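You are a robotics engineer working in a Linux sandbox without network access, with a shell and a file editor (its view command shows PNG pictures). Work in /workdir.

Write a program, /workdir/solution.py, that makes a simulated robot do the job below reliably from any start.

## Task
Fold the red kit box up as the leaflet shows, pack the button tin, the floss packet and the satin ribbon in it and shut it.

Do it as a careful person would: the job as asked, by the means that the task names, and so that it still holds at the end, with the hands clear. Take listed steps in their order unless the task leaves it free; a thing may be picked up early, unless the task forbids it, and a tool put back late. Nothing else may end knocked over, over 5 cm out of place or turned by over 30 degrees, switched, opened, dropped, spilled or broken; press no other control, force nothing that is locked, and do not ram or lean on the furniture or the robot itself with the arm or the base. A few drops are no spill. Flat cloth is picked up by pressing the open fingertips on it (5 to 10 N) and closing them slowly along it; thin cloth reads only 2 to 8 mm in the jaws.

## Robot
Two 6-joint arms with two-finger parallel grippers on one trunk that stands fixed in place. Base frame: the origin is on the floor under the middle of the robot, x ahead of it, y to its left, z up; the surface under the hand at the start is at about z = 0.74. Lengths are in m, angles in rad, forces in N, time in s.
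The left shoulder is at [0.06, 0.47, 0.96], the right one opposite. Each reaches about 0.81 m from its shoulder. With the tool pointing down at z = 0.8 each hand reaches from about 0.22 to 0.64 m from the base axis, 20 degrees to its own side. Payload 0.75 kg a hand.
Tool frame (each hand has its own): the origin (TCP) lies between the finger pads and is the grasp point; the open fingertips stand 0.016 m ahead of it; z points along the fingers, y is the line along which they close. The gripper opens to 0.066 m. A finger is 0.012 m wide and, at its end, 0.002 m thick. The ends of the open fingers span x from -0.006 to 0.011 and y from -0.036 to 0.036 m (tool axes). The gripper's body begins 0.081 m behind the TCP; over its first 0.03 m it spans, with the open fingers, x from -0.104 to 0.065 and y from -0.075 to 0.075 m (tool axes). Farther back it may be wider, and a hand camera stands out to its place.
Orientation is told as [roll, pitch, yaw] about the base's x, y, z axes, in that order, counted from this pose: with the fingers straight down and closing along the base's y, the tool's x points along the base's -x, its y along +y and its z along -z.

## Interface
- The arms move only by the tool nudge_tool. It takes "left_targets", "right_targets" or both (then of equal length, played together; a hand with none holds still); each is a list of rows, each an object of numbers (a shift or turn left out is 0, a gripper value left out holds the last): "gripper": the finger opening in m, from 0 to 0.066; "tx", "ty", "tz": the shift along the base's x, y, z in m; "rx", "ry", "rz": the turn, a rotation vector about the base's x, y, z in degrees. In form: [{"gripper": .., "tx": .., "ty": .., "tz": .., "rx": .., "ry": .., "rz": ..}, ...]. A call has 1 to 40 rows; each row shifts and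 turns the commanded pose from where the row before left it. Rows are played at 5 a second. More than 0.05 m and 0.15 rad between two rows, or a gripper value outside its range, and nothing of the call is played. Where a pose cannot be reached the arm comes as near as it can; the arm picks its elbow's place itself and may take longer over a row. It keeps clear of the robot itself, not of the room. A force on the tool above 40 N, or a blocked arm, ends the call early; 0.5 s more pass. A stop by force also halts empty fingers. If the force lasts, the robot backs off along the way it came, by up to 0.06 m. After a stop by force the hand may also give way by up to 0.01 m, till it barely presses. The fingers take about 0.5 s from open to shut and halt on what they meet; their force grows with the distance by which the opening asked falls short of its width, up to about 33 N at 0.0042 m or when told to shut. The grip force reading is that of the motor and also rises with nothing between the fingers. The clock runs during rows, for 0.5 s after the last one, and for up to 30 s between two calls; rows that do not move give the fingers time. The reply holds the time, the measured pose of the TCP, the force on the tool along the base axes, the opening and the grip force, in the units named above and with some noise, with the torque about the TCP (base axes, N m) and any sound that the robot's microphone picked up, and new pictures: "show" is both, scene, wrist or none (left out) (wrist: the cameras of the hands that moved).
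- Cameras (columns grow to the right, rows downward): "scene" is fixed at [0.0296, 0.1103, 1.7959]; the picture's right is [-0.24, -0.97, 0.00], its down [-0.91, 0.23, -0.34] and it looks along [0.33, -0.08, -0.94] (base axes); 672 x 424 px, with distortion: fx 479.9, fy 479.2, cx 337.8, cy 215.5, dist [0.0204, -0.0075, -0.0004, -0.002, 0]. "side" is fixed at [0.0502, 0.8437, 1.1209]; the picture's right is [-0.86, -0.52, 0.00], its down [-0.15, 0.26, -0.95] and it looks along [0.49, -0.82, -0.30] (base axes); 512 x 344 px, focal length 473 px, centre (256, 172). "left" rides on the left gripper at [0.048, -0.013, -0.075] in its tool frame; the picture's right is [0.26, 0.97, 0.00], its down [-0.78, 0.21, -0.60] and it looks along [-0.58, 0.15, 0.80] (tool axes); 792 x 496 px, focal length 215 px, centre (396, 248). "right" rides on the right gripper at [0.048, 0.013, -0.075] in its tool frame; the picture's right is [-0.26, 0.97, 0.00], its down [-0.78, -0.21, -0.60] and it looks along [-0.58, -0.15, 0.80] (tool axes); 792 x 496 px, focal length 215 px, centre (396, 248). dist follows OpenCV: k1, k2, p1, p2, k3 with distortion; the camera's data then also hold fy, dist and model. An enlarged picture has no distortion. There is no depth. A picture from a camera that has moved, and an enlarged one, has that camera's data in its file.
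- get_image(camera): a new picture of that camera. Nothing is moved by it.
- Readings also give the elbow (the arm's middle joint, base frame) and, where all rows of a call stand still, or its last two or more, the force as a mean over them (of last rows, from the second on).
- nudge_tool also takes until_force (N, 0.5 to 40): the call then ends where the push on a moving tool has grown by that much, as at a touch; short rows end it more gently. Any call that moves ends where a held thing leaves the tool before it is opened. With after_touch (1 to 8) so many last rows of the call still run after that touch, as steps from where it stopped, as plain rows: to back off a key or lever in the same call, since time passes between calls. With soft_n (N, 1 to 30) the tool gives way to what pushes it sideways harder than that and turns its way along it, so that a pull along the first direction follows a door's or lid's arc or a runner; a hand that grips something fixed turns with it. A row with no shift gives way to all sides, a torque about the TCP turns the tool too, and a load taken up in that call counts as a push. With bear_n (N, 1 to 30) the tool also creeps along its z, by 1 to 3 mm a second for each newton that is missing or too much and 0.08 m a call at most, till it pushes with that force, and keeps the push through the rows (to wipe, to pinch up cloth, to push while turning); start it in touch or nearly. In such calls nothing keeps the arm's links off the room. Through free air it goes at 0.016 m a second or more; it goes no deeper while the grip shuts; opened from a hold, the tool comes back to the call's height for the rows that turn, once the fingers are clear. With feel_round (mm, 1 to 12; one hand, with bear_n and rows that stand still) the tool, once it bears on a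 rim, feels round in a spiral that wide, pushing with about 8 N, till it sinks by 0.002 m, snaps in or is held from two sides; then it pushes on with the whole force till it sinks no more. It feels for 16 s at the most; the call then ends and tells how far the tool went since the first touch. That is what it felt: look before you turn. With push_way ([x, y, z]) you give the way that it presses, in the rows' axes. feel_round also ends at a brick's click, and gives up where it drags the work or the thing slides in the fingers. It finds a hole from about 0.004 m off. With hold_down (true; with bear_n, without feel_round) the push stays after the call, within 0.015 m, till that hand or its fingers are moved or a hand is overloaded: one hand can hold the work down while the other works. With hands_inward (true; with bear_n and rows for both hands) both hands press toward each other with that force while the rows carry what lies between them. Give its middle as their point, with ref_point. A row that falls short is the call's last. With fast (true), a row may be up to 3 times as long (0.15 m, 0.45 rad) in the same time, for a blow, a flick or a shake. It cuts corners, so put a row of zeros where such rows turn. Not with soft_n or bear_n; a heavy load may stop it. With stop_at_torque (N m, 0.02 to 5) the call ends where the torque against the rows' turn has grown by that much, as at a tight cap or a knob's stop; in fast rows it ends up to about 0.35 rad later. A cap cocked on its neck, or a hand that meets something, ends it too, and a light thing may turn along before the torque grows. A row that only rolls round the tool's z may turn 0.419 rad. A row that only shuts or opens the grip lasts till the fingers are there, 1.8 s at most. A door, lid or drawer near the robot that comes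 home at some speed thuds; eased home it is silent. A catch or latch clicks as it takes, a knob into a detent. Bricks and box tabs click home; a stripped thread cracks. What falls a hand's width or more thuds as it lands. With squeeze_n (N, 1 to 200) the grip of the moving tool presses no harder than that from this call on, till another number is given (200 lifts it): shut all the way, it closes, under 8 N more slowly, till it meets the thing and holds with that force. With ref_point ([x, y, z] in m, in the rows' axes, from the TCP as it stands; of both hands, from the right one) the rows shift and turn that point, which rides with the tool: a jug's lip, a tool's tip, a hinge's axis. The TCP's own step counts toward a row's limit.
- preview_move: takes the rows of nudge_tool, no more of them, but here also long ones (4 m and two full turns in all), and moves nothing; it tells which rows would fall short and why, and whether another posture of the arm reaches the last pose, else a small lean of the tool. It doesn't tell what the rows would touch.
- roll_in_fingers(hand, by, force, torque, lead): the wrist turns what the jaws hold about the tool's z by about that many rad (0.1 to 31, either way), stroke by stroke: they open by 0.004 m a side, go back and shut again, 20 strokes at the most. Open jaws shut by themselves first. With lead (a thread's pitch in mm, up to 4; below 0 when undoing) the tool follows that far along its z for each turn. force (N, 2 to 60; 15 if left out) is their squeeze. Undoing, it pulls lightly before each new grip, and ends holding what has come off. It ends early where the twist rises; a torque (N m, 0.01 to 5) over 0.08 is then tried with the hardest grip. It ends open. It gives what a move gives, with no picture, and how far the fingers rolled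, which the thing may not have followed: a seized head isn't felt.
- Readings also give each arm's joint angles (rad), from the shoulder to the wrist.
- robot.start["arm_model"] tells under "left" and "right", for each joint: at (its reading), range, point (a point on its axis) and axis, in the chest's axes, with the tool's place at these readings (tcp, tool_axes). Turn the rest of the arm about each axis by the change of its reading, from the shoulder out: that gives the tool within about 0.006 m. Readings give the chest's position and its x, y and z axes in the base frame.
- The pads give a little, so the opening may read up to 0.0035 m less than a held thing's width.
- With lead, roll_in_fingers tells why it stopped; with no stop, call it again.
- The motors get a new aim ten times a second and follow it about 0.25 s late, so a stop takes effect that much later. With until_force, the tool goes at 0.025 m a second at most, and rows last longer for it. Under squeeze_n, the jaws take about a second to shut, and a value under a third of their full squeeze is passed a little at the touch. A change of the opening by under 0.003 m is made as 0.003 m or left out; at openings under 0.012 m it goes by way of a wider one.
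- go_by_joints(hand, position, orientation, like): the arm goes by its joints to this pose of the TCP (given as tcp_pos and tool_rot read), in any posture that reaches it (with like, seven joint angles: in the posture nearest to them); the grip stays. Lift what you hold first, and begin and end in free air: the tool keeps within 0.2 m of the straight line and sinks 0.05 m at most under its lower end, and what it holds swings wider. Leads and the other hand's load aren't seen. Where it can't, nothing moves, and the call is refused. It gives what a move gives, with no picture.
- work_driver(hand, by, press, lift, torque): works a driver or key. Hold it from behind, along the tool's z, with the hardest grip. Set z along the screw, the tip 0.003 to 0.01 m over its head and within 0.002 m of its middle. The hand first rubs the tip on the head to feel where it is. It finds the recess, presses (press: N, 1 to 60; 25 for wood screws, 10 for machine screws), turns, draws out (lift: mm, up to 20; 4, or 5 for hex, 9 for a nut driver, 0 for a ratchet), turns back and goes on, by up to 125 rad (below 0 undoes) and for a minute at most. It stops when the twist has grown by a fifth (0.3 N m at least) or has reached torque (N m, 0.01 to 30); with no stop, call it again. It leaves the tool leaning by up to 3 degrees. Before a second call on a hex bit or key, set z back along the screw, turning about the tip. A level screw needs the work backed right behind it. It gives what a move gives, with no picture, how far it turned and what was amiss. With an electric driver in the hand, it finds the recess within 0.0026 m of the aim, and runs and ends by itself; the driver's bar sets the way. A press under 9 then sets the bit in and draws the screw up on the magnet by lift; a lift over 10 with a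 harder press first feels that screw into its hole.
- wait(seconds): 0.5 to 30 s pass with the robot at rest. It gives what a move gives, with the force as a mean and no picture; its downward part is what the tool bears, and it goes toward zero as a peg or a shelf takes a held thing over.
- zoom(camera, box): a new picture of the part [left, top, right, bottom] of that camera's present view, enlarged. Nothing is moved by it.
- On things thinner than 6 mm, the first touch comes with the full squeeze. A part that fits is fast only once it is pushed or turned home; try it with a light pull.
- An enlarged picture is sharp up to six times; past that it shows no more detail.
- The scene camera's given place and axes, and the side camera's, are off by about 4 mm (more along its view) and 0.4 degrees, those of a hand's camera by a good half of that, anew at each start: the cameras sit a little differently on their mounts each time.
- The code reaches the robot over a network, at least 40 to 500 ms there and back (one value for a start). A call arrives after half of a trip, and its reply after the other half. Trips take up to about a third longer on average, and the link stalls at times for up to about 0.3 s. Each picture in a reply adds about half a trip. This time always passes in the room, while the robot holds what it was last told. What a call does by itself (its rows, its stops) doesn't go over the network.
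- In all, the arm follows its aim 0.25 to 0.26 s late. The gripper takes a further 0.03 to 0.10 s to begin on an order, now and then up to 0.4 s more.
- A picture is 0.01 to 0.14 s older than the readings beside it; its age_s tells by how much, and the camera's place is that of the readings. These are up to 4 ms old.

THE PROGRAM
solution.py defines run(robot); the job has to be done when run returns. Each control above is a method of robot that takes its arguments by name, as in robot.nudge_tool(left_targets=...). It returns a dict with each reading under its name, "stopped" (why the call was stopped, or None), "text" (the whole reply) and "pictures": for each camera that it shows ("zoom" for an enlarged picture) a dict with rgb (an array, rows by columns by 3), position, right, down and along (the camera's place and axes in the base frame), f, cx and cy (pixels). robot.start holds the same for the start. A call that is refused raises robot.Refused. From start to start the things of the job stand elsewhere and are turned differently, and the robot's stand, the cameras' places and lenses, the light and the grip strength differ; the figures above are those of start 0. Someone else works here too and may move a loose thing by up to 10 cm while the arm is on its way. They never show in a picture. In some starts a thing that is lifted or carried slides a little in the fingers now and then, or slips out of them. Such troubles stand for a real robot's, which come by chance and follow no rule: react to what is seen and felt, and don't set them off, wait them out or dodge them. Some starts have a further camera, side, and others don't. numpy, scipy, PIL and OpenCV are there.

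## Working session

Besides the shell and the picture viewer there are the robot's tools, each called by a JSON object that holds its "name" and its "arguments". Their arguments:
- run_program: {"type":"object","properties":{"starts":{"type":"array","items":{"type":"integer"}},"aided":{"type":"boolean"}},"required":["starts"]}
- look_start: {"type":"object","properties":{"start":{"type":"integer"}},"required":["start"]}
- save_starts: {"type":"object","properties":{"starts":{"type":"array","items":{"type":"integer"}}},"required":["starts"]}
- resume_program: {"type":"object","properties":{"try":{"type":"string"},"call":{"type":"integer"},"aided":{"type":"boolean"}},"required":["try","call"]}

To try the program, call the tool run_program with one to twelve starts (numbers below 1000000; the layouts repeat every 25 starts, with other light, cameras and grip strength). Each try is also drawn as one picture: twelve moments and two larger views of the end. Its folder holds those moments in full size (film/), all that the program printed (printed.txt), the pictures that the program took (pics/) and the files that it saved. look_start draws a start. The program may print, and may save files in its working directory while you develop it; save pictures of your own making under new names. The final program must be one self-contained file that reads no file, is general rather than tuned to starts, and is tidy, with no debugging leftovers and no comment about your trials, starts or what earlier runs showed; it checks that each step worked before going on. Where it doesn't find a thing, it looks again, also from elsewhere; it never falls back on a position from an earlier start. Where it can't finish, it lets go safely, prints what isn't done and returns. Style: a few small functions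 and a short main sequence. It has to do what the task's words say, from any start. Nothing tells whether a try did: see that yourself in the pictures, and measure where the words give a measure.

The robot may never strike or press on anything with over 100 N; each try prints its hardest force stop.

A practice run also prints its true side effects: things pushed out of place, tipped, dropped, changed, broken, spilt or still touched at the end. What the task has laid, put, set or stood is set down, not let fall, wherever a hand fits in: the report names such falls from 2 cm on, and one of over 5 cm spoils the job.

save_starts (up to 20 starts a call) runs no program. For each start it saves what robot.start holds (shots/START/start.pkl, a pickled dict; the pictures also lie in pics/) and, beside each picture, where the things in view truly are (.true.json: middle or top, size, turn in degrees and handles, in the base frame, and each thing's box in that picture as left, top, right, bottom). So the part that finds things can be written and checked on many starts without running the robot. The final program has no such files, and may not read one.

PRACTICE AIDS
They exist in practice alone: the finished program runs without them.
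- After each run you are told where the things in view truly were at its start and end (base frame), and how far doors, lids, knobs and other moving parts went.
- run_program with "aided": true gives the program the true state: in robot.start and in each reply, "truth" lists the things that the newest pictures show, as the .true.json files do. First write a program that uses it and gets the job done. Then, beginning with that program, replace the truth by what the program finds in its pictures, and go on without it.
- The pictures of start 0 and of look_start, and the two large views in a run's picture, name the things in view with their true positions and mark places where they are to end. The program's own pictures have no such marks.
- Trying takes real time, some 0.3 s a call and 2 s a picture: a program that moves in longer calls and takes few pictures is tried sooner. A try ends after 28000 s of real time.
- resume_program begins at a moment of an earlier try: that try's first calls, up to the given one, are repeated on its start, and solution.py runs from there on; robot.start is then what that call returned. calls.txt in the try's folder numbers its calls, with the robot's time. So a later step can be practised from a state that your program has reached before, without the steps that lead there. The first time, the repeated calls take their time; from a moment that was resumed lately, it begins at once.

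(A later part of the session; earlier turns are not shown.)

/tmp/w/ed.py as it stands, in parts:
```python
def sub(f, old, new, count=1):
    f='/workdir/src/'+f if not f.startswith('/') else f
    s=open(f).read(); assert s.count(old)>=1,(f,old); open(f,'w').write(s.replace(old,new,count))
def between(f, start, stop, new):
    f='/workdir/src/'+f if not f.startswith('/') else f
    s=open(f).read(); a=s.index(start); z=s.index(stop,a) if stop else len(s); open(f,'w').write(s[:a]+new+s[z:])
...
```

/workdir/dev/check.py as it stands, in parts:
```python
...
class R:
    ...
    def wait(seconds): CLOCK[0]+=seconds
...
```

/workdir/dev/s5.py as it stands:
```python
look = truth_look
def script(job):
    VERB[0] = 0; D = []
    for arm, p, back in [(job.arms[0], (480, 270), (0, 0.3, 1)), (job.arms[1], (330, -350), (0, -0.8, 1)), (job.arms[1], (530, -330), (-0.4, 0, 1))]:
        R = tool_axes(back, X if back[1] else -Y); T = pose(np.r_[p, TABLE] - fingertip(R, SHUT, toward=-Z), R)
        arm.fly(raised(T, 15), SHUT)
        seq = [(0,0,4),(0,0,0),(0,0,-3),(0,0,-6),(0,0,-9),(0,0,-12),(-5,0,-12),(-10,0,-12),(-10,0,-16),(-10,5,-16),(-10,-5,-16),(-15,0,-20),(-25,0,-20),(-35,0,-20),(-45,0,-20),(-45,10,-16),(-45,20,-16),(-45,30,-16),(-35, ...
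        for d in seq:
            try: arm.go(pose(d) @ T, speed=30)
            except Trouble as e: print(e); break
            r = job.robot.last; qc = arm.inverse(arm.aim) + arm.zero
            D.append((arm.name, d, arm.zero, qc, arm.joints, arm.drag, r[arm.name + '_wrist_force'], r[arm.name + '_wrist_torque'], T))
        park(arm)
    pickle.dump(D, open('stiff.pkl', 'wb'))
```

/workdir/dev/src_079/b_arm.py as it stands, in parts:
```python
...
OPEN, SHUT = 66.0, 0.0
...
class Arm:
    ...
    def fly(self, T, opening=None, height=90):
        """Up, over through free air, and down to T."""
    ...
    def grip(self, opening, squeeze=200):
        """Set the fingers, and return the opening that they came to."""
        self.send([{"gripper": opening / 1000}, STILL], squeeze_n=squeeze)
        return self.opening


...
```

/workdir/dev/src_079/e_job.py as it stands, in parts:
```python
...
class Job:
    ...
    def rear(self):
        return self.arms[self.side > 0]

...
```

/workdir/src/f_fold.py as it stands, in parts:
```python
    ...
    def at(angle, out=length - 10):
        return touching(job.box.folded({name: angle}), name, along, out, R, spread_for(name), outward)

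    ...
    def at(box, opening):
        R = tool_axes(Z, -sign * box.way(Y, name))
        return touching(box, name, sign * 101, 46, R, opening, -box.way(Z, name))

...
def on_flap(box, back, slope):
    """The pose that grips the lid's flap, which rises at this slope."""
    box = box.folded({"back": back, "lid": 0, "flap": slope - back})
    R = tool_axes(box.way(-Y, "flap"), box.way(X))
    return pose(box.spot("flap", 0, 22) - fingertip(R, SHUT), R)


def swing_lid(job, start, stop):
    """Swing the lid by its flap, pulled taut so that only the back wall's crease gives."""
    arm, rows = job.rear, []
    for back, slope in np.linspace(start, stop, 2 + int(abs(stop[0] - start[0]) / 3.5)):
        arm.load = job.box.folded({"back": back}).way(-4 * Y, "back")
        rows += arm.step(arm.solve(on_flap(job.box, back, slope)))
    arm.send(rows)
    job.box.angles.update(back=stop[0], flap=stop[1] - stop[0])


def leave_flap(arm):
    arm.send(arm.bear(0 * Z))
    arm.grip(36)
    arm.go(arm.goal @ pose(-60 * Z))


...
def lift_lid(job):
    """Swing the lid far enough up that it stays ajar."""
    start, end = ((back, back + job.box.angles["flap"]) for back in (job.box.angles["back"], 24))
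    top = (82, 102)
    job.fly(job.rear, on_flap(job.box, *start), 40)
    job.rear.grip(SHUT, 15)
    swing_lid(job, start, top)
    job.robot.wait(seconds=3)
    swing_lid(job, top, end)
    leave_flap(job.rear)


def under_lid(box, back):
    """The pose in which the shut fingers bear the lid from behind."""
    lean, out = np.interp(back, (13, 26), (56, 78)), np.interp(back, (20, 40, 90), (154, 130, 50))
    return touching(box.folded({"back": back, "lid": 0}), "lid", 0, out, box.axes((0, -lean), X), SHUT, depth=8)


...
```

```bash
cd /workdir; cat src/h_shut.py src/y_main.py; cat /tmp/w/ed.py; cat /tmp/w/ends.py
```

```text
# ---------------------------------------------------------------- shutting

def across_hinge(box, lid):
    """Pose and opening with one fingertip on the upright back wall and the other on the lid."""
    box = box.folded({"back": 90, "lid": lid})
    return spanning(box, box.spot("lid", 0, 50, -CARD / 2), box.spot("back", 0, 38, -CARD / 2))


def lower_lid(job, start, stop):
    follow(job.rear, [across_hinge(job.box, a) for a in np.arange(start, stop + 1, 2)])


def tuck_flap(job):
    """Bend the flap in, and keep it so till its edge is down behind the front wall."""
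    arm, box, R = job.front, job.box, job.box.axes((0, 52), Y)

    def at(y, z):
        return pose(carry(box.frame, (0, y, z)) - fingertip(R, SHUT), R)

    arm.go(pose(box.way(35 * Y)) @ arm.goal, at(125, 100), at(84, 98), at(70, 92), at(63, 86))
    tips, lids = np.linspace((63, 86), (70, 66), 14), np.linspace(68, 83, 14)
    play({arm: sum((arm.step(arm.solve(at(*tip))) for tip in tips), []),
          job.rear: sum((job.rear.step(job.rear.solve(across_hinge(box, a)[0])) for a in lids), [])})
    arm.go(at(120, 95))


def bring_lid_over(job):
    """One hand brings the lid over, while the other keeps the box from sliding away and tucks the flap in."""
    arm, backstop = job.rear, touching(job.box, "front", 0, 40, job.box.axes((0, 45), Y), SHUT)
    job.fly(job.front, pose(job.box.way(15 * Y)) @ backstop, SHUT)
    job.front.go(backstop)
    behind = pose(job.box.way(-14 * Y)) @ across_hinge(job.box, 14)[0]
    if job.box.angles["back"] < 65:
        raise_back_wall(job)
        arm.go(pose(job.box.way(-14 * Y)) @ arm.goal)
        follow(arm, [(behind, OPEN)])
    else:
        job.fly(arm, pose(job.box.way(-40 * Y)) @ behind, OPEN)
    job.box.angles.update(back=84, lid=57, flap=90)
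    lower_lid(job, 14, 68)
    tuck_flap(job)
    lower_lid(job, 83, 93)
    job.robot.wait(seconds=15)
    arm.go(*(pose(job.box.way(step)) @ arm.goal for step in ((0, -15, 15), (0, -100, 90))))
    job.robot.wait(seconds=5)


def lid_gap(job):
    """By how many degrees the lid is seen to stand open."""
    survey(job, job.front, "back", "lid", doubt=6)
    return 180 - job.box.angles["back"] - job.box.angles["lid"]


def contents_show(job):
    view = job.view(job.front)
    return any(find_item(view, name) is not None for name in (TIN, FLOSS))


def check_contents(job):
    """Pack again whatever is seen to lie outside the box."""
    for arm in job.arms:
        park(arm)
    view = job.scene()
    for name in ITEMS:
        sight(job, view, name)
        pack(job, name)


def shut(job):
    if job.box.angles["lid"] < 30:
        check_contents(job)
        park(job.rear)
        survey(job, job.front)
        bring_lid_over(job)
    for attempt in range(5):
        park(job.rear)
        gap = lid_gap(job)
        if gap > 10 or contents_show(job):
            bring_lid_over(job)
        elif gap > 4:
            press(job, job.front, (0, 62, 52), job.box.axes((0, 20), Y), -10 * Z)
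        else:
            return
    raise Trouble("the lid doesn't stay shut")


# ----------------------------------------------------------- the whole job

# Each step, with the place of the base (x, and y toward the front wall) at which the hands can do it.
STEPS = [
    ("find the blank", None, calibrate),
    ("fold the near side", (447, 0), partial(fold_side, end="near")),
    ("fold the far side", (375, 62), partial(fold_side, end="far")),
    ("turn the front ears in", (375, 62), fold_front_ears),
    ("fold the front wall", (391, -25), fold_front_wall),
    ("lock the front wall", (391, -25), lock_front_wall),
    ("turn the far back ear in", (391, -25), partial(fold_back_ear, end="far")),
    ("turn the near back ear in", (420, 0), partial(fold_back_ear, end="near")),
    ("fold the back wall", (385, 85), fold_back_wall),
    ("fold the far wing", (390, 130), partial(fold_wing, end="far")),
    ("fold the near wing", (430, 170), partial(fold_wing, end="near")),
    ("fold the lid's flap", (430, 170), fold_lid_flap),
    ("stand the lid up", (392, 0), stand_lid),
    *(("pack the " + name, None, partial(pack, name=name)) for name in ITEMS),
    ("shut the box", None, shut),
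]


def bring(job, place, tolerance):
    """See to it that the items are out of the way and the box lies at this place."""
    target, ends = lying_at(place[0], place[1] * job.side, 0, job.side), [(0, 80, 0), (0, -220, 0)]
    for attempt in range(4):
        clear_table(job)
        if norm(carry(target, ends) - carry(job.box.frame, ends), axis=1).max() < tolerance:
            return
        slide(job, target)
        tolerance = 14
    raise Trouble("the box doesn't slide")


def let_go(job):
    """Put back what a hand carries, and take both hands away."""
    for arm in job.arms:
        arm.forget_unsent()
    for arm in sorted(job.arms, key=lambda arm: norm(arm.load)):
        if arm.taken_at is not None and arm.opening > 20:
            job.fly(arm, arm.taken_at)
            release(arm)
        arm.taken_at = None
        let_up(arm)
        arm.grip(min(OPEN, arm.opening + 12))
        arm.send(arm.rows(arm.toward(arm.goal @ pose(-25 * Z)), 50))
        park(arm)
        arm.take_up_slack(1)


def start_afresh(job):
    let_go(job)
    if job.calibrated:
        try:
            survey(job, job.front, doubt=8)
        except Trouble:
            lids = [(34, 0), (84, 57), (90, 90)] if job.box.angles["back"] > 10 else [(0, 0)]
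            shapes = [job.box.folded({"back": back, "lid": lid}) for back, lid in lids]
            job.box = search(job, "the box", lambda view: find_box(view, shapes))
            survey(job, job.front, doubt=12)


def persist(job, place, step):
    """Do a step; where it goes wrong, let go, look afresh and try again. False if it never works."""
    for attempt in range(5):
        try:
            if attempt:
                start_afresh(job)
            if place:
                bring(job, place, tolerance=14 if attempt < 2 else 4)
            step(job)
            return True
        except (Trouble, job.robot.Refused) as trouble:
            print("Trouble:", trouble)
    return False


def run(robot):
    job = Job(robot)
    for number, (_, place, step) in enumerate(STEPS):
        if not persist(job, place, step):
            print("Not done:", ", ".join(title for title, _, _ in STEPS[number:]))
            break
    else:
        print("The box is folded, packed and shut.")
    with suppress(Trouble, robot.Refused):
        let_go(job)
def sub(f, old, new, count=1):
    f='/workdir/src/'+f if not f.startswith('/') else f
    s=open(f).read(); assert s.count(old)>=1,(f,old); open(f,'w').write(s.replace(old,new,count))
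def between(f, start, stop, new):
    f='/workdir/src/'+f if not f.startswith('/') else f
    s=open(f).read(); a=s.index(start); z=s.index(stop,a) if stop else len(s); open(f,'w').write(s[:a]+new+s[z:])
A,B,C,D,E,F,G,H,M='a_geom.py b_arm.py c_box.py d_vision.py e_job.py f_fold.py g_pack.py h_shut.py y_main.py'.split()
import glob,sys,numpy as np,cv2
from PIL import Image
ims=[]
for d in ['080_start%d'%s for s in (47,134,72,122,159,116,141,112,135,145,128,119)]+['078_start149','078_start126']:
    f=sorted(g for g in glob.glob(f'/workdir/runs/{d}/pics/*.png') if not g.endswith('scene.png'))[-1]
    im=np.array(Image.open(f).convert('RGB').crop((146,60,646,436)).resize((440,330))); cv2.putText(im,d,(5,20),0,0.6,(255,255,255),2); ims.append(im)
while len(ims)%4: ims.append(0*ims[0])
Image.fromarray(np.vstack([np.hstack(ims[k:k+4]) for k in range(0,len(ims),4)])).save('/tmp/w/ends.png')
```

```bash
cd /workdir; cp -r src dev/src_082; python3 - <<'E'
exec(open('/tmp/w/ed.py').read())
between(F,'def lift_lid(job):','def under_lid(box, back):','''def lift_lid(job):
    """Swing the lid far enough up that it stays ajar, and bend the flap in again on the way down."""
    angles = job.box.angles
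    start, top, end = (angles["back"], angles["back"] + angles["flap"]), (82, 102), (24, 126)
    job.fly(job.rear, on_flap(job.box, *start), 40)
    job.rear.grip(SHUT, 15)
    swing_lid(job, start, top)
    job.robot.wait(seconds=3)
    swing_lid(job, top, end)
    swing_lid(job, end, (24, 86))
    leave_flap(job.rear)


''')
E
cat /tmp/w/s5.py; sed -n 1,200p dev/check.py
```

```text
# offline walk through the whole sequence with perfect looks
REST={'near side':86,'far side':86,'near front ear':75,'far front ear':75,'inner':78,'near back ear':95,'far back ear':95,'near wing':92,'far wing':92,'flap':66,'front':47}
class V: pass
job.view=lambda arm: V; job.scene=lambda: V
job.items={'button tin':np.array([358,318,24.]),'floss packet':np.array([500,450,-29.]),'satin ribbon':np.array([770,-321,0.])}
TRUE=job.items
def find_item(v,name,e=None,h=None): return job.items[name].copy() if h is None else None
def contents_show(job): return False
job.obstacles=MAP[(MAP[...,0]>610)&(abs(MAP[...,1]-100)<200)]
def bare_table(v): return (abs(MAP[...,1])<520)&(MAP[...,0]>250)
_sd=set_down
def set_down(job,arm,name,place,floor): job.items[name]=np.array(place,float); _sd(job,arm,name,place,floor)
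_g=grasp
def grasp(arm,name,T):
    HELD[0]=ITEMS[name][1]; r=_g(arm,name,T); HELD[0]=1; return r
n=[0]
def lid_gap(job):
    stand_by(job,job.front,170); n[0]+=1; return [40,6,0][n[0]-1]
job.arms[0].clicks=2
QUIET[0]=True; DX,DY=map(float,sys.argv[3:5])
for a in job.arms: park(a)
QUIET[0]=False
for title,place,step in STEPS[1:]:
    print('==',title)
    if place:
        QUIET[0]=True; bring(job,(place[0]+DX,place[1]+DY),14); QUIET[0]=False
    try: step(job)
    except Trouble as e: print("FAIL",e)
let_go(job)
"""offline kinematic + clearance check: python3 check.py side script"""
import sys,glob,pickle,inspect
from scipy.spatial import cKDTree
for f in sorted(glob.glob('/workdir/src/[a-y]_*.py')): exec(compile(open(f).read(),f,'exec'))
np.set_printoptions(precision=2, suppress=True, linewidth=200)
def boxpts(x,y,z,st=7):
    g=[np.linspace(a,b,2+int(abs(b-a)/st)) for a,b in (x,y,z)]; P=np.stack(np.meshgrid(*g),-1).reshape(-1,3)
    m=np.zeros(len(P),bool)
    for k,(a,b) in enumerate((x,y,z)): m|=(P[:,k]==a)|(P[:,k]==b)
    return P[m]
def finger(w,s):
    P=[]
    for d in np.r_[0:30:3,30:92:6]:
        k=min(d,65); P.append(boxpts((-3.5-.404*k,7.5+.25*k),(w/2-.35+.105*min(d,50),w/2+1.15+.445*min(d,58)),(16-d,16-d),5)*[1,s,1])
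    return np.concatenate(P)
def body(side): return np.concatenate([boxpts((-18,18),(-75,75),(-100,-75)),boxpts((36,62),(-13*side-12,-13*side+12),(-88,-62)),boxpts((-115,-60),(-25,25),(-140,-85)),boxpts((-60,-18),(-20,20),(-110,-90)),boxpts((-25,25),(-40,40),(-225,-100),10)])
BODY={s:body(s) for s in (1,-1)}; FING={}
def cloud(arm,q,w):
    T=arm.forward(q); w=round(w)
    if w not in FING: FING[w]=np.r_[finger(w,1),finger(w,-1)]
    wr=T[:3,3]-T[:3,2]*200; F=about_z(q[0])@about_y(q[1]+q[2])
    fore=boxpts((-25,25),(-35,35),(-300,0),14)@F.T+wr
    return carry(T,FING[w]),np.r_[carry(T,BODY[arm.side]),fore]
def panelpts(box):
    r,c=np.nonzero(BLANK[::8,::8]>=0); n=BLANK[::8,::8][r,c]; P=np.c_[c*4-400,r*4-400,0*r]; F=panel_frames(box)[n]
    return np.einsum('nij,nj->ni',F[:,:3,:3],P)+F[:,:3,3],n
NAMES=list(PANELS); CLOCK=[0]
_rows=Arm.rows
_step=Arm.step
def rows(self,path,speeds,seconds=0):
    self.log=getattr(self,'log',[])+list(path[::3])+[path[-1]]; return _rows(self,path,speeds,seconds)
def step(self,q):
    if inspect.stack(0)[1].function not in ('<genexpr>','bear'): self.log=getattr(self,'log',[])+[q]
    return _step(self,q)
Arm.step=step
def play(plans,**o):
    for a,r in plans.items(): send(a,r)
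def send(self,rows,**o):
    CLOCK[0]+=len(rows)*.2+.9; self.joints=self.planned
    w0=self.opening
    for r in rows:
        if 'gripper' in r: self.opening=max(1000*r['gripper'],HELD[0] if len(rows)==2 else 0)
    log=getattr(self,'log',[]); self.log=[]
    if not log or QUIET[0]: return
    other=[a for a in JOB.arms if a is not self][0]; tree=cKDTree(np.concatenate(cloud(other,other.planned,other.opening)))
    bp,bn=panelpts(JOB.box); up=bp[:,2]>TABLE+5; bp,bn=np.r_[bp[up],[[0,0,0]]],np.r_[bn[up],0]; bt=cKDTree(bp)
    m=dict(table=999,hand=999,leaf=999,slab=999); hitb=(999,''); hitf=(999,'')
    for k,q in enumerate(log):
        f,b=cloud(self,q,self.opening if k>len(log)/4 else w0); a=np.r_[f,b]
        m['table']=min(m['table'],b[:,2].min()-TABLE); m['hand']=min(m['hand'],tree.query(a[::2],distance_upper_bound=120)[0].min())
        l=a[(a[:,2]<TABLE+270)&(a[:,1]>-200)&(a[:,1]<450)]
        if len(l): m['leaf']=min(m['leaf'],(605+0.36*(l[:,2]-TABLE)-l[:,0]).min())
        m['slab']=min(m['slab'],np.hypot(np.maximum(a[:,0]-175,0),np.maximum(a[:,2]-835,0)).min())
        d,i=bt.query(b,distance_upper_bound=60); j=d.argmin()
        if d[j]<hitb[0]: hitb=(d[j],NAMES[bn[i[j]]])
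        d,i=bt.query(f,distance_upper_bound=60); j=d.argmin()
        if d[j]<hitf[0]: hitf=(d[j],NAMES[bn[i[j]]])
    Q=np.array(log); st=[s.function for s in inspect.stack()[1:5] if s.function not in ('<module>','main','play')]
    print(f"{'<'.join(st)[:38]:38s} {'F' if self is JOB.front else 'L'} n{len(rows):2d} q2<{Q[:,1].max():.2f} q4 {abs(Q[:,3]).max():.1f} q5 {Q[:,4].min():.2f}..{Q[:,4].max():.2f} q6 {abs(Q[:,5]).max():.1f} |",' '.join(f'{k} {v:.0f}' for k,v in m.items() if v<60),'|',*(f'{t} {h[1]} {h[0]:.0f}' for t,h in (('body',hitb),('fing',hitf)) if h[0]<25))
Arm.rows=rows; Arm.send=send; QUIET=[False]; HELD=[1.0]
class R:
    start=pickle.load(open('/workdir/shots/0/start.pkl','rb'))
    def wait(seconds): CLOCK[0]+=seconds
JOB=job=Job(R); SIDE=int(sys.argv[1]); job.box=Box(lying_at(440,40*SIDE,0,SIDE))
def look(*a,**k): pass
exec(open(sys.argv[2]).read()); print('clock',round(CLOCK[0]))
```

```bash
cd /workdir; cat src/b_arm.py src/e_job.py
```

```text
# -------------------------------------------------------------------- arms

UPPER_ARM, ELBOW_BEND, FOREARM, HAND = np.hypot(300, 60), np.arctan2(60, 300), 300.0, 200.0
JOINT_LOW = np.array([-3.0, -1.7, 0.3, -2.8, 0.25, -2.95])
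JOINT_HIGH = np.array([3.0, 1.19, 3.0, 2.8, 2.1, 2.95])
JOINT_LAG = np.array([6, 11, 7.5, 3, 2.5, 5]) * 1e-3
JOINT_DROOP = np.array([0, 21, 0, 0, 0, 0]) * 1e-3
JOINT_STIFFNESS = np.array([85, 240, 240, 60, 125, 40]) * 1e3
OPEN, SHUT = 66.0, 0.0
ROW_TIME, STILL = 0.2, {"tx": 0.0}


def about_y(a):
    return np.array([[np.cos(a), 0, np.sin(a)], [0, 1, 0], [-np.sin(a), 0, np.cos(a)]])


def about_z(a):
    return np.array([[np.cos(a), -np.sin(a), 0], [np.sin(a), np.cos(a), 0], [0, 0, 1]])


def tool_axes(back, bulge):
    """Tool axes with the wrist toward `back` and the gripper's bulky side toward `bulge`."""
    z = -unit(back)
    y = unit(np.cross(bulge, z))
    return np.array([np.cross(y, z), y, z]).T


def fingertip(R, opening, finger=None, toward=(), depth=0):
    """Offset from the TCP to the fingertips' middle, or to the tip of the finger on the side `finger`.

    For each direction in `toward`, it is moved out to the surface of the fingers' last `depth` mm.
    """
    sides = (1, -1) if finger is None else (np.sign(R[:, 1] @ finger),)
    corners = np.array([R @ [x, side * (opening / 2 + y), 16 - d] for d in (0, depth) for side in sides
                        for x in (-3.5 - 0.4 * d, 7.5 + 0.25 * d) for y in (-0.35 + 0.1 * d, 1.15 + 0.45 * d)])
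    middle = corners[:len(corners) // 2].mean(axis=0)
    return middle + sum((way * max((corners - middle) @ way) for way in toward), np.zeros(3))


class Arm:
    """One arm: its kinematics, its calibration and the moves that it makes."""

    def __init__(self, robot, name):
        self.robot, self.name = robot, name
        self.side = 1 if name == "left" else -1
        self.shoulder = np.array([60.0, 470.0 * self.side, 960.0])
        self.zero, self.mount = np.zeros(6), np.eye(4)
        self.other, self.taken_at, self.clicks = None, None, 0
        self.start_from(robot.start)

    def start_from(self, reply):
        """Plan on from the readings of an arm at rest, which hangs a little below its command."""
        self.take_readings(reply)
        self.planned, self.drag, self.load = self.joints, np.sign(JOINT_DROOP), np.zeros(3)
        self.aim = self.forward(self.joints - JOINT_DROOP)
        self.sent = self.planned, self.aim, self.drag, self.load

    def take_readings(self, reply):
        a, s = reply[self.name + "_joint angles"], self.side
        self.joints = np.array([-s * a[0], a[1], a[3], -s * a[4], a[5], -s * a[6]])
        self.opening = 1000 * reply[self.name + "_gripper_width"]

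    def forward(self, q):
        forearm = about_z(q[0]) @ about_y(q[1] + q[2])
        R = forearm @ about_z(q[3]) @ about_y(q[4]) @ about_z(q[5])
        elbow = self.shoulder + about_z(q[0]) @ about_y(q[1] + ELBOW_BEND)[:, 2] * UPPER_ARM
        return pose(elbow + forearm[:, 2] * FOREARM + R[:, 2] * HAND, R)

    def inverse(self, T):
        """The joint readings that put the tool at T, or None if it is out of reach."""
        w = T[:3, 3] - T[:3, 2] * HAND - self.shoulder
        d = norm(w)
        if not 100 < d < UPPER_ARM + FOREARM:
            return None
        lift = np.arccos((UPPER_ARM ** 2 + d ** 2 - FOREARM ** 2) / (2 * UPPER_ARM * d))
        elbow = np.arccos((UPPER_ARM ** 2 + FOREARM ** 2 - d ** 2) / (2 * UPPER_ARM * FOREARM))
        q = [np.arctan2(w[1], w[0]), np.arccos(w[2] / d) - lift - ELBOW_BEND, np.pi - elbow + ELBOW_BEND]
        M = (about_z(q[0]) @ about_y(q[1] + q[2])).T @ T[:3, :3]
        q += [np.arctan2(M[1, 2], M[0, 2]), np.arccos(np.clip(M[2, 2], -1, 1)), np.arctan2(M[2, 1], -M[2, 0])]
        q = np.array(q) - self.zero
        return q if np.all((JOINT_LOW < q) & (q < JOINT_HIGH)) else None

    def reaches(self, *poses):
        return all(self.inverse(T) is not None for T in poses)

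    def solve(self, T):
        q = self.inverse(T)
        if q is None:
            raise Trouble(f"the {self.name} hand can't reach {T[:3, 3].round()}")
        return q

    @property
    def goal(self):
        return self.forward(self.planned + self.zero)

    @property
    def tool(self):
        return self.forward(self.joints + self.zero)

    def command(self, q):
        """The joint command that, with sag, friction and the load, brings the joints to q."""
        T = self.forward(q)
        out = T[:2, 2] @ [np.cos(q[0]), np.sin(q[0])]
        upper, fore = np.sin(q[1] + ELBOW_BEND), np.sin(q[1] + q[2])
        sag = [0, 5.2 * upper + 24.5 * fore + 6.1 * out, 2.9 * fore + 1.3 * out, 0, 4.8 * out, 0]
        levers = np.array([carry(self.forward(q + dq) - T, 16 * Z) for dq in 1e-4 * np.eye(6)]) / 1e-4
        return q - 1e-3 * np.array(sag) + JOINT_LAG * self.drag + levers @ self.load / JOINT_STIFFNESS

    def line(self, start, *poses):
        """Joint path along straight lines from `start` through the poses."""
        return [self.solve(T) for A, B in zip((start, *poses), poses) for T in way_between(A, B)]

    def toward(self, T):
        """Joint path along as much of the straight line to T as is in reach."""
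        return [self.planned, *map(self.solve, filter(self.reaches, way_between(self.goal, T)))]

    def rows(self, path, speeds, seconds=0.0):
        """Rows that follow a joint path with a gentle start and end."""
        path = np.array([self.planned, *path])
        tools = [self.forward(q) for q in path]
        shift = norm(np.diff([T[:3, 3] for T in tools], axis=0), axis=1) / speeds
        swing = np.array([norm(rotation_between(A, B)) for A, B in zip(tools, tools[1:])]) / 30
        spin = abs(np.diff(path, axis=0)).max(axis=1) / 0.7
        clock = np.r_[0, np.cumsum(np.max([shift, swing, spin], axis=0) + 1e-9)]
        count = int(np.ceil(max(clock[-1], seconds) / ROW_TIME)) + 2
        k = np.arange(count)
        pace = np.cumsum(np.minimum(1, np.minimum((k + 1) / 2, (count - k) / 4)))
        times = pace / pace[-1] * clock[-1]
        return sum((self.step(np.array([np.interp(t, clock, joint) for joint in path.T])) for t in times), [])

    def step(self, q):
        """The rows that aim the joints at q."""
        self.drag = np.clip(self.drag + (q - self.planned) / 0.005, -1, 1)
        T = self.forward(self.command(q))
        step = np.r_[(T[:3, 3] - self.aim[:3, 3]) / 1000, rotation_between(self.aim, T)]
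        parts = 1 + int(max(norm(step[:3]) / 0.049, norm(step[3:]) / 8.5))
        self.planned, self.aim = q, T
        return [dict(zip(("tx", "ty", "tz", "rx", "ry", "rz"), (step / parts).tolist()))] * parts

    def bear(self, load):
        """The rows that make the fingertips push with this force from now on."""
        rows = []
        for self.load in np.linspace(self.load, load, 4)[1:]:
            rows += self.step(self.planned)
        return rows

    def move(self, *poses, speed=50, seconds=0.0):
        """The rows for straight lines through the poses."""
        return self.rows(self.line(self.goal, *poses), speed, seconds)

    def send(self, rows, **options):
        play({self: rows}, **options)

    def go(self, *poses, speed=50):
        self.send(self.move(*poses, speed=speed))

    def above(self, T, height):
        """T raised to a height over the table, and drawn toward the shoulder if the reach asks for it."""
        rise, home = max(0, TABLE + height - T[2, 3]), unit((self.shoulder - T[:3, 3]) * [1, 1, 0])
        options = [pose(rise * (Z + share * home)) @ T for share in (0, 0.15, 0.3, 0.6, 1)]
        return next(filter(self.reaches, options), options[0])

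    def fly(self, T, opening=None, height=90):
        """Up, over through free air, and down to T."""
        above = self.above(T, height)
        up = self.toward(self.above(self.goal, height))
        over = list(np.linspace(up[-1], self.solve(above), 30)[1:])
        down = self.line(above, T)
        rows = self.rows(up + over + down, np.repeat([120, 200, 120], [len(up), len(over), len(down)]))
        if opening is not None:
            clear = min(len(rows) - 1, 2 + len(up) // 4)
            rows[clear] = dict(rows[clear], gripper=opening / 1000)
        self.send(rows)
        self.take_up_slack(0.3)

    def forget_unsent(self):
        """Go back to the last command that the robot got, after a move couldn't be planned to its end."""
        self.planned, self.aim, self.drag, self.load = self.sent

    def take_up_slack(self, share):
        """In free air: put this share of the joints' error down to a drift of the command."""
        self.aim = self.forward(self.command(self.planned) + share * (self.joints - self.planned))

    def grip(self, opening, squeeze=200):
        """Set the fingers, and return the opening that they came to."""
        self.send([{"gripper": opening / 1000}, STILL], squeeze_n=squeeze)
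        return self.opening


def play(plans, **options):
    """Play each arm's rows, all at the same time. A stop halts both arms, also the one that had no rows."""
    count, first = max(map(len, plans.values())), next(iter(plans))
    for k in range(0, count, 40):
        targets = {arm.name + "_targets": (rows + [STILL] * count)[k:min(count, k + 40)] for arm, rows in plans.items()}
        reply = first.robot.nudge_tool(**targets, **options)
        first.clicks += str(reply.get("heard")).count("click")
        stop = reply["stopped"] or next((text for key, text in reply.items() if "out of reach" in key), None)
        if stop:
            for arm in (first, first.other) if reply["stopped"] else plans:
                arm.start_from(reply)
            raise Slip(stop) if "left the tool" in stop else Trouble(stop)
        for arm in plans:
            arm.take_readings(reply)
            arm.sent = arm.planned, arm.aim, arm.drag, arm.load


# ------------------------------------------------- looking and calibrating

class Job:
    """The robot's two arms and what is known of the box and the items."""

    def __init__(self, robot):
        self.robot = robot
        self.arms = left, right = [Arm(robot, "left"), Arm(robot, "right")]
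        left.other, right.other = right, left
        self.box, self.items, self.obstacles = None, {}, None
        self.calibrated, self.scene_error = False, np.eye(4)

    @property
    def side(self):
        """+1 if the box's front wall faces the left arm, -1 if it faces the right one."""
        return round(np.linalg.det(self.box.frame))

    @property
    def front(self):
        return self.arms[self.side < 0]

    @property
    def rear(self):
        return self.arms[self.side > 0]

    def headroom(self, arm):
        """The height of all that stands up from the box in this hand's way; the lid is in the rear hand's alone."""
        return np.clip(self.box.top, 30, 110 if arm is self.front else 250)

    def fly(self, arm, T, opening=None):
        arm.fly(T, opening, self.headroom(arm) + 45)

    def picture(self, camera):
        return View(self.robot.get_image(camera=camera)["pictures"][camera])

    def scene(self):
        view = self.picture("scene")
        view.camera = inv(self.scene_error) @ view.camera
        return view

    def view(self, arm):
        view = self.picture(arm.name)
        view.camera = true_camera(arm, arm.joints, view.camera, arm.zero, arm.mount)
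        return view


def true_camera(arm, joints, told, zero, mount):
    return arm.forward(joints + zero) @ mount @ inv(arm.forward(joints)) @ told


def let_up(arm):
    if arm.load.any():
        arm.send(arm.bear(0 * Z) + arm.rows(arm.toward(raised(arm.goal, 20)), 50))


def park(arm):
    let_up(arm)
    arm.fly(pose((270, 470 * arm.side, TABLE + 240), tool_axes(Z - 0.2 * X, X)), OPEN, height=220)


def search(job, what, find):
    """Look for something with the scene camera, and then with each hand from several lookouts."""
    for arm in job.arms:
        park(arm)
    found = find(job.scene())
    for arm in job.arms:
        for y, facing in [(400, 1), (200, 1), (340, -1), (450, -1)]:
            if found is None:
                behind = facing * arm.side * Y
                arm.fly(pose((440, y * arm.side, TABLE + 230), tool_axes(Z + 0.5 * behind, behind)), height=230)
                found = find(job.view(arm))
                park(arm)
    if found is None:
        raise Trouble(f"can't find {what}")
    return found


def adjust(job, shots):
    """Find the joints' zeros, the cameras' mounts and the blank's place that explain all shots."""
    box, arm_sigma = job.box, [0.01, 0.006, 0.006, 0.035, 0.035, 0.035, 2.5, 2.5, 2.5, 0.3, 0.3, 0.3]
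    sigma, play_in_joints = np.r_[arm_sigma, arm_sigma, 30, 30, 5], np.diag(np.repeat([0.3, 0.1], 3) ** 2)

    def misfit(x):
        errors = []
        for arm, joints, told, from_box, covariance in shots:
            own = x[:12] if arm.side > 0 else x[12:24]
            held = true_camera(arm, joints, told, own[:6], twist(own[6:])) @ PIVOT
            error = inv(shifted(box, x[24:]).frame @ from_box @ PIVOT) @ held
            errors += [*inv(np.linalg.cholesky(covariance + play_in_joints))
                       @ np.r_[error[:3, 3], rotation_between(pose(), error)]]
        return np.r_[errors, x / sigma]

    fit = least_squares(misfit, 0 * sigma, x_scale=sigma)
    for arm, own in zip(job.arms, fit.x[:24].reshape(2, 12)):
        arm.zero, arm.mount = own[:6], twist(own[6:])
    job.box = shifted(box, fit.x[24:])
    return abs(fit.fun[:-len(sigma)]).max()


def shoot_blank(job, arm):
    """See the flat blank from several sides; yields the readings with the camera's pose as the blank shows it."""
    flip, middle = np.array([1, arm.side, 1]), job.box.spot("back", 0, 0)[1] * Y
    for place, back, bulge in [((410, 150), (-0.2, 0.1, 1), X), ((400, 80), (-0.45, 0.3, 1), -Y),
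                               ((400, 140), (0.2, -0.1, 1), -X - Y), ((420, 110), (-0.3, -0.25, 1), X - Y),
                               ((420, 70), (0.1, 0.5, 1), X + Y)]:
        poses = [pose((*place, TABLE + 120) * flip + share * middle, tool_axes(back * flip, bulge * flip))
                 for share in (0.8, 0.6, 0.4, 0.2, 0)]
        arm.fly(next(filter(arm.reaches, poses), poses[-1]), OPEN)
        view = job.picture(arm.name)
        told = view.camera
        view.camera = true_camera(arm, arm.joints, told, arm.zero, arm.mount)
        covariance = fit_camera(view, job.box)
        if agreement(view, job.box) > 0.7:
            yield arm, arm.joints, told, inv(job.box.frame) @ view.camera, covariance
    park(arm)


def agreeing_shots(job, arm, earlier):
    """One hand's shots of the blank, without those that don't fit in with the rest."""
    shots = ()
    for shot in shoot_blank(job, arm):
        shots += (shot,)
        adjust(job, earlier + shots)
    while len(shots) >= 3:
        if adjust(job, earlier + shots) < 4:
            return shots
        shots = min(combinations(shots, len(shots) - 1), key=lambda fewer: adjust(job, earlier + fewer))
    raise Trouble("the views of the blank don't agree")


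def calibrate(job):
    """Find the blank, and learn from it where the hands and the cameras truly are."""
    for arm in job.arms:
        arm.zero, arm.mount = np.zeros(6), np.eye(4)
    blanks = [Box(lying_at(430, 0, 0, side)) for side in (1, -1)]
    job.box = search(job, "the blank", lambda view: find_box(view, blanks))
    shots = ()
    for arm in job.arms:
        shots += agreeing_shots(job, arm, shots)
    job.scene_error = refine(job.scene(), job.box, 10, ()).frame @ inv(job.box.frame)
    job.obstacles = far_obstacles(job.scene())
    job.calibrated = True


def look(job, arm, *creases, doubt=3):
    """Measure the box's place and these creases with a hand's camera."""
    view = job.view(arm)

    def merit(box):
        possible = all(box.angles[name] > crease_range(name)[0] - 6 for name in creases)
        surprise = sum(abs(box.angles[name] - job.box.angles[name]) for name in creases)
        return likeness(view, box) - 0.3 * surprise + 200 * possible

    box = max((refine(view, shape, doubt, creases) for shape in scan(view, job.box, creases)), key=merit)
    if agreement(view, box) < 0.4:
        raise Trouble("the box isn't where it should be")
    job.box = box


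def end_of(job, arm):
    """Mirrors box coordinates so that y points to this arm's end of the box."""
    return np.array([1, 1 if arm is job.front else -1, 1])


def stand_by(job, arm, out):
    """Hold a hand over its end of the box, or as near there as it reaches, with its camera on the box."""
    end, height = end_of(job, arm), max(110, job.headroom(arm) + 50)
    poses = [pose(carry(job.box.frame, (x, out, height) * end), job.box.axes((-5, lean) * end[:2], Y * end))
             for x, lean in product((0, 40, -40, 80, -80, -120), (28, 16, 40))]
    let_up(arm)
    job.fly(arm, next(filter(arm.reaches, poses), poses[0]), OPEN)


def survey(job, arm, *creases, doubt=3):
    on_lid = any("lid" == PANELS[name][0] or name == "back" for name in creases)
    stand_by(job, arm, 360 if on_lid and arm is job.rear else 170)
    look(job, arm, *creases, doubt=doubt)
```

```bash
cd /workdir; python3 - <<'E'
exec(open('/tmp/w/ed.py').read())
sub(F,'2 + int(abs(stop[0] - start[0]) / 3.5)','2 + int(abs(np.subtract(stop, start)).max() / 3.5)')
sub(F,'''    angles = job.box.angles
    start, top, end = (angles["back"], angles["back"] + angles["flap"]), (82, 102), (24, 126)
''','''    start, end = ((back, back + job.box.angles["flap"]) for back in (job.box.angles["back"], 24))
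    top, bent = (82, 102), (24, 126)
''')
sub(F,'''    swing_lid(job, start, top)
    job.robot.wait(seconds=3)
    swing_lid(job, top, end)
    swing_lid(job, end, (24, 86))
''','''    for swing in (start, top), (top, bent):
        swing_lid(job, *swing)
        job.robot.wait(seconds=3)
    swing_lid(job, bent, end)
''')
sub(H,'at(125, 100), at(84, 98)','at(128, 112), at(84, 98)')
E
sed -n '/^def lift_lid/,/^def under_lid/p' src/f_fold.py
(for a in "1 0 0" "-1 0 0" "1 14 14" "-1 14 14" "1 -14 -14" "-1 14 -14" "1 14 -14" "-1 -14 14"; do set -- $a; python3 dev/check.py $1 /tmp/w/s5.py $2 $3 > "/tmp/w/chk_$1_$2_$3.txt" 2>&1 & done; wait); grep -H "FAIL\|Error" /tmp/w/chk_*_*_*.txt; sed -n '/== stand the lid/,/== pack the button/p' /tmp/w/chk_1_0_0.txt;  grep tuck /tmp/w/chk_1_0_0.txt; nproc
```

```text
def lift_lid(job):
    """Swing the lid far enough up that it stays ajar, and bend the flap in again on the way down."""
    start, end = ((back, back + job.box.angles["flap"]) for back in (job.box.angles["back"], 24))
    top, bent = (82, 102), (24, 126)
    job.fly(job.rear, on_flap(job.box, *start), 40)
    job.rear.grip(SHUT, 15)
    for swing in (start, top), (top, bent):
        swing_lid(job, *swing)
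        job.robot.wait(seconds=3)
    swing_lid(job, bent, end)
    leave_flap(job.rear)


def under_lid(box, back):
== stand the lid up
fly<fly<press<hold                     F n10 q2<0.79 q4 0.7 q5 0.61..0.87 q6 2.3 |  | fing rim 21
press<hold<stand_lid                   F n 7 q2<0.82 q4 0.4 q5 0.71..0.73 q6 2.2 | table 58 | fing inner 13
fly<fly<stand_by<survey                L n 3 q2<0.17 q4 0.7 q5 0.78..0.78 q6 1.1 |  |
fly<fly<lift_lid<stand_lid             L n20 q2<0.44 q4 0.9 q5 0.65..0.79 q6 1.1 |  | fing flap 9
swing_lid<lift_lid<stand_lid           L n25 q2<0.63 q4 0.9 q5 0.65..1.79 q6 0.9 |  | fing flap 1
swing_lid<lift_lid<stand_lid           L n18 q2<0.63 q4 0.4 q5 1.50..1.79 q6 0.9 |  | body flap 0 fing flap 1
swing_lid<lift_lid<stand_lid           L n13 q2<0.58 q4 0.4 q5 0.93..1.50 q6 0.9 |  | fing flap 0
go<leave_flap<lift_lid<stand_lid       L n 9 q2<0.23 q4 0.1 q5 0.95..1.12 q6 0.4 |  | fing flap 18
fly<fly<stand_by<survey                L n18 q2<0.14 q4 0.6 q5 0.98..1.12 q6 1.3 |  |
fly<fly<raise_back_wall<stand_lid      L n23 q2<0.62 q4 1.3 q5 0.98..1.30 q6 1.3 | table 29 |
go<raise_back_wall<stand_lid           L n29 q2<0.69 q4 1.9 q5 1.16..1.37 q6 1.2 | table 29 | body lid 0 fing flap 0
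go<stand_lid                           L n24 q2<0.69 q4 1.9 q5 1.17..1.38 q6 1.2 | table 31 | body lid 0 fing flap 0
go<stand_lid                           L n 8 q2<0.66 q4 1.4 q5 1.28..1.33 q6 1.2 | table 31 | fing lid 12
fly<fly<stand_by<survey                L n25 q2<0.66 q4 1.3 q5 1.08..1.44 q6 1.3 | table 31 |
let_up<stand_lid                       F n 8 q2<0.82 q4 0.4 q5 0.71..0.75 q6 2.2 | table 58 | fing inner 13
== pack the button tin
go<tuck_flap<bring_lid_over<shut       F n20 q2<0.60 q4 1.5 q5 0.64..0.79 q6 1.0 | table 29 | fing front 7
go<tuck_flap<bring_lid_over<shut       F n 8 q2<0.58 q4 1.5 q5 0.71..0.78 q6 0.9 | table 40 | fing rim 13
go<tuck_flap<bring_lid_over<shut       F n20 q2<0.60 q4 1.5 q5 0.64..0.79 q6 1.0 | table 29 | fing front 7
go<tuck_flap<bring_lid_over<shut       F n 8 q2<0.58 q4 1.5 q5 0.71..0.78 q6 0.9 | table 40 | fing rim 13
2
```

```bash
cd /workdir; cat src/[a-y]_*.py > solution.py; cp solution.py dev/solution_083_clean.py; cp -r src dev/src_083; awk 'length>120' solution.py; python3 -m pyflakes solution.py 2>&1 | head; python3 - <<'E'
import ast,re
s=open('/workdir/solution.py').read(); t=ast.parse(s)
names=[n.name for n in ast.walk(t) if isinstance(n,(ast.FunctionDef,ast.ClassDef))]
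for n in t.body:
    if isinstance(n,ast.Assign):
        names+=[x.id for tg in n.targets for x in ast.walk(tg) if isinstance(x,ast.Name)]
    if isinstance(n,(ast.Import,ast.ImportFrom)): names+=[(a.asname or a.name) for a in n.names]
print([n for n in names if len(re.findall(r'\b'+n+r'\b',s))<2])
E
grep -n "truth\|open(\|print(" solution.py
```

```text
python3.13: No module named pyflakes
[]
1709:            print("Trouble:", trouble)
1717:            print("Not done:", ", ".join(title for title, _, _ in STEPS[number:]))
1720:        print("The box is folded, packed and shut.")
```

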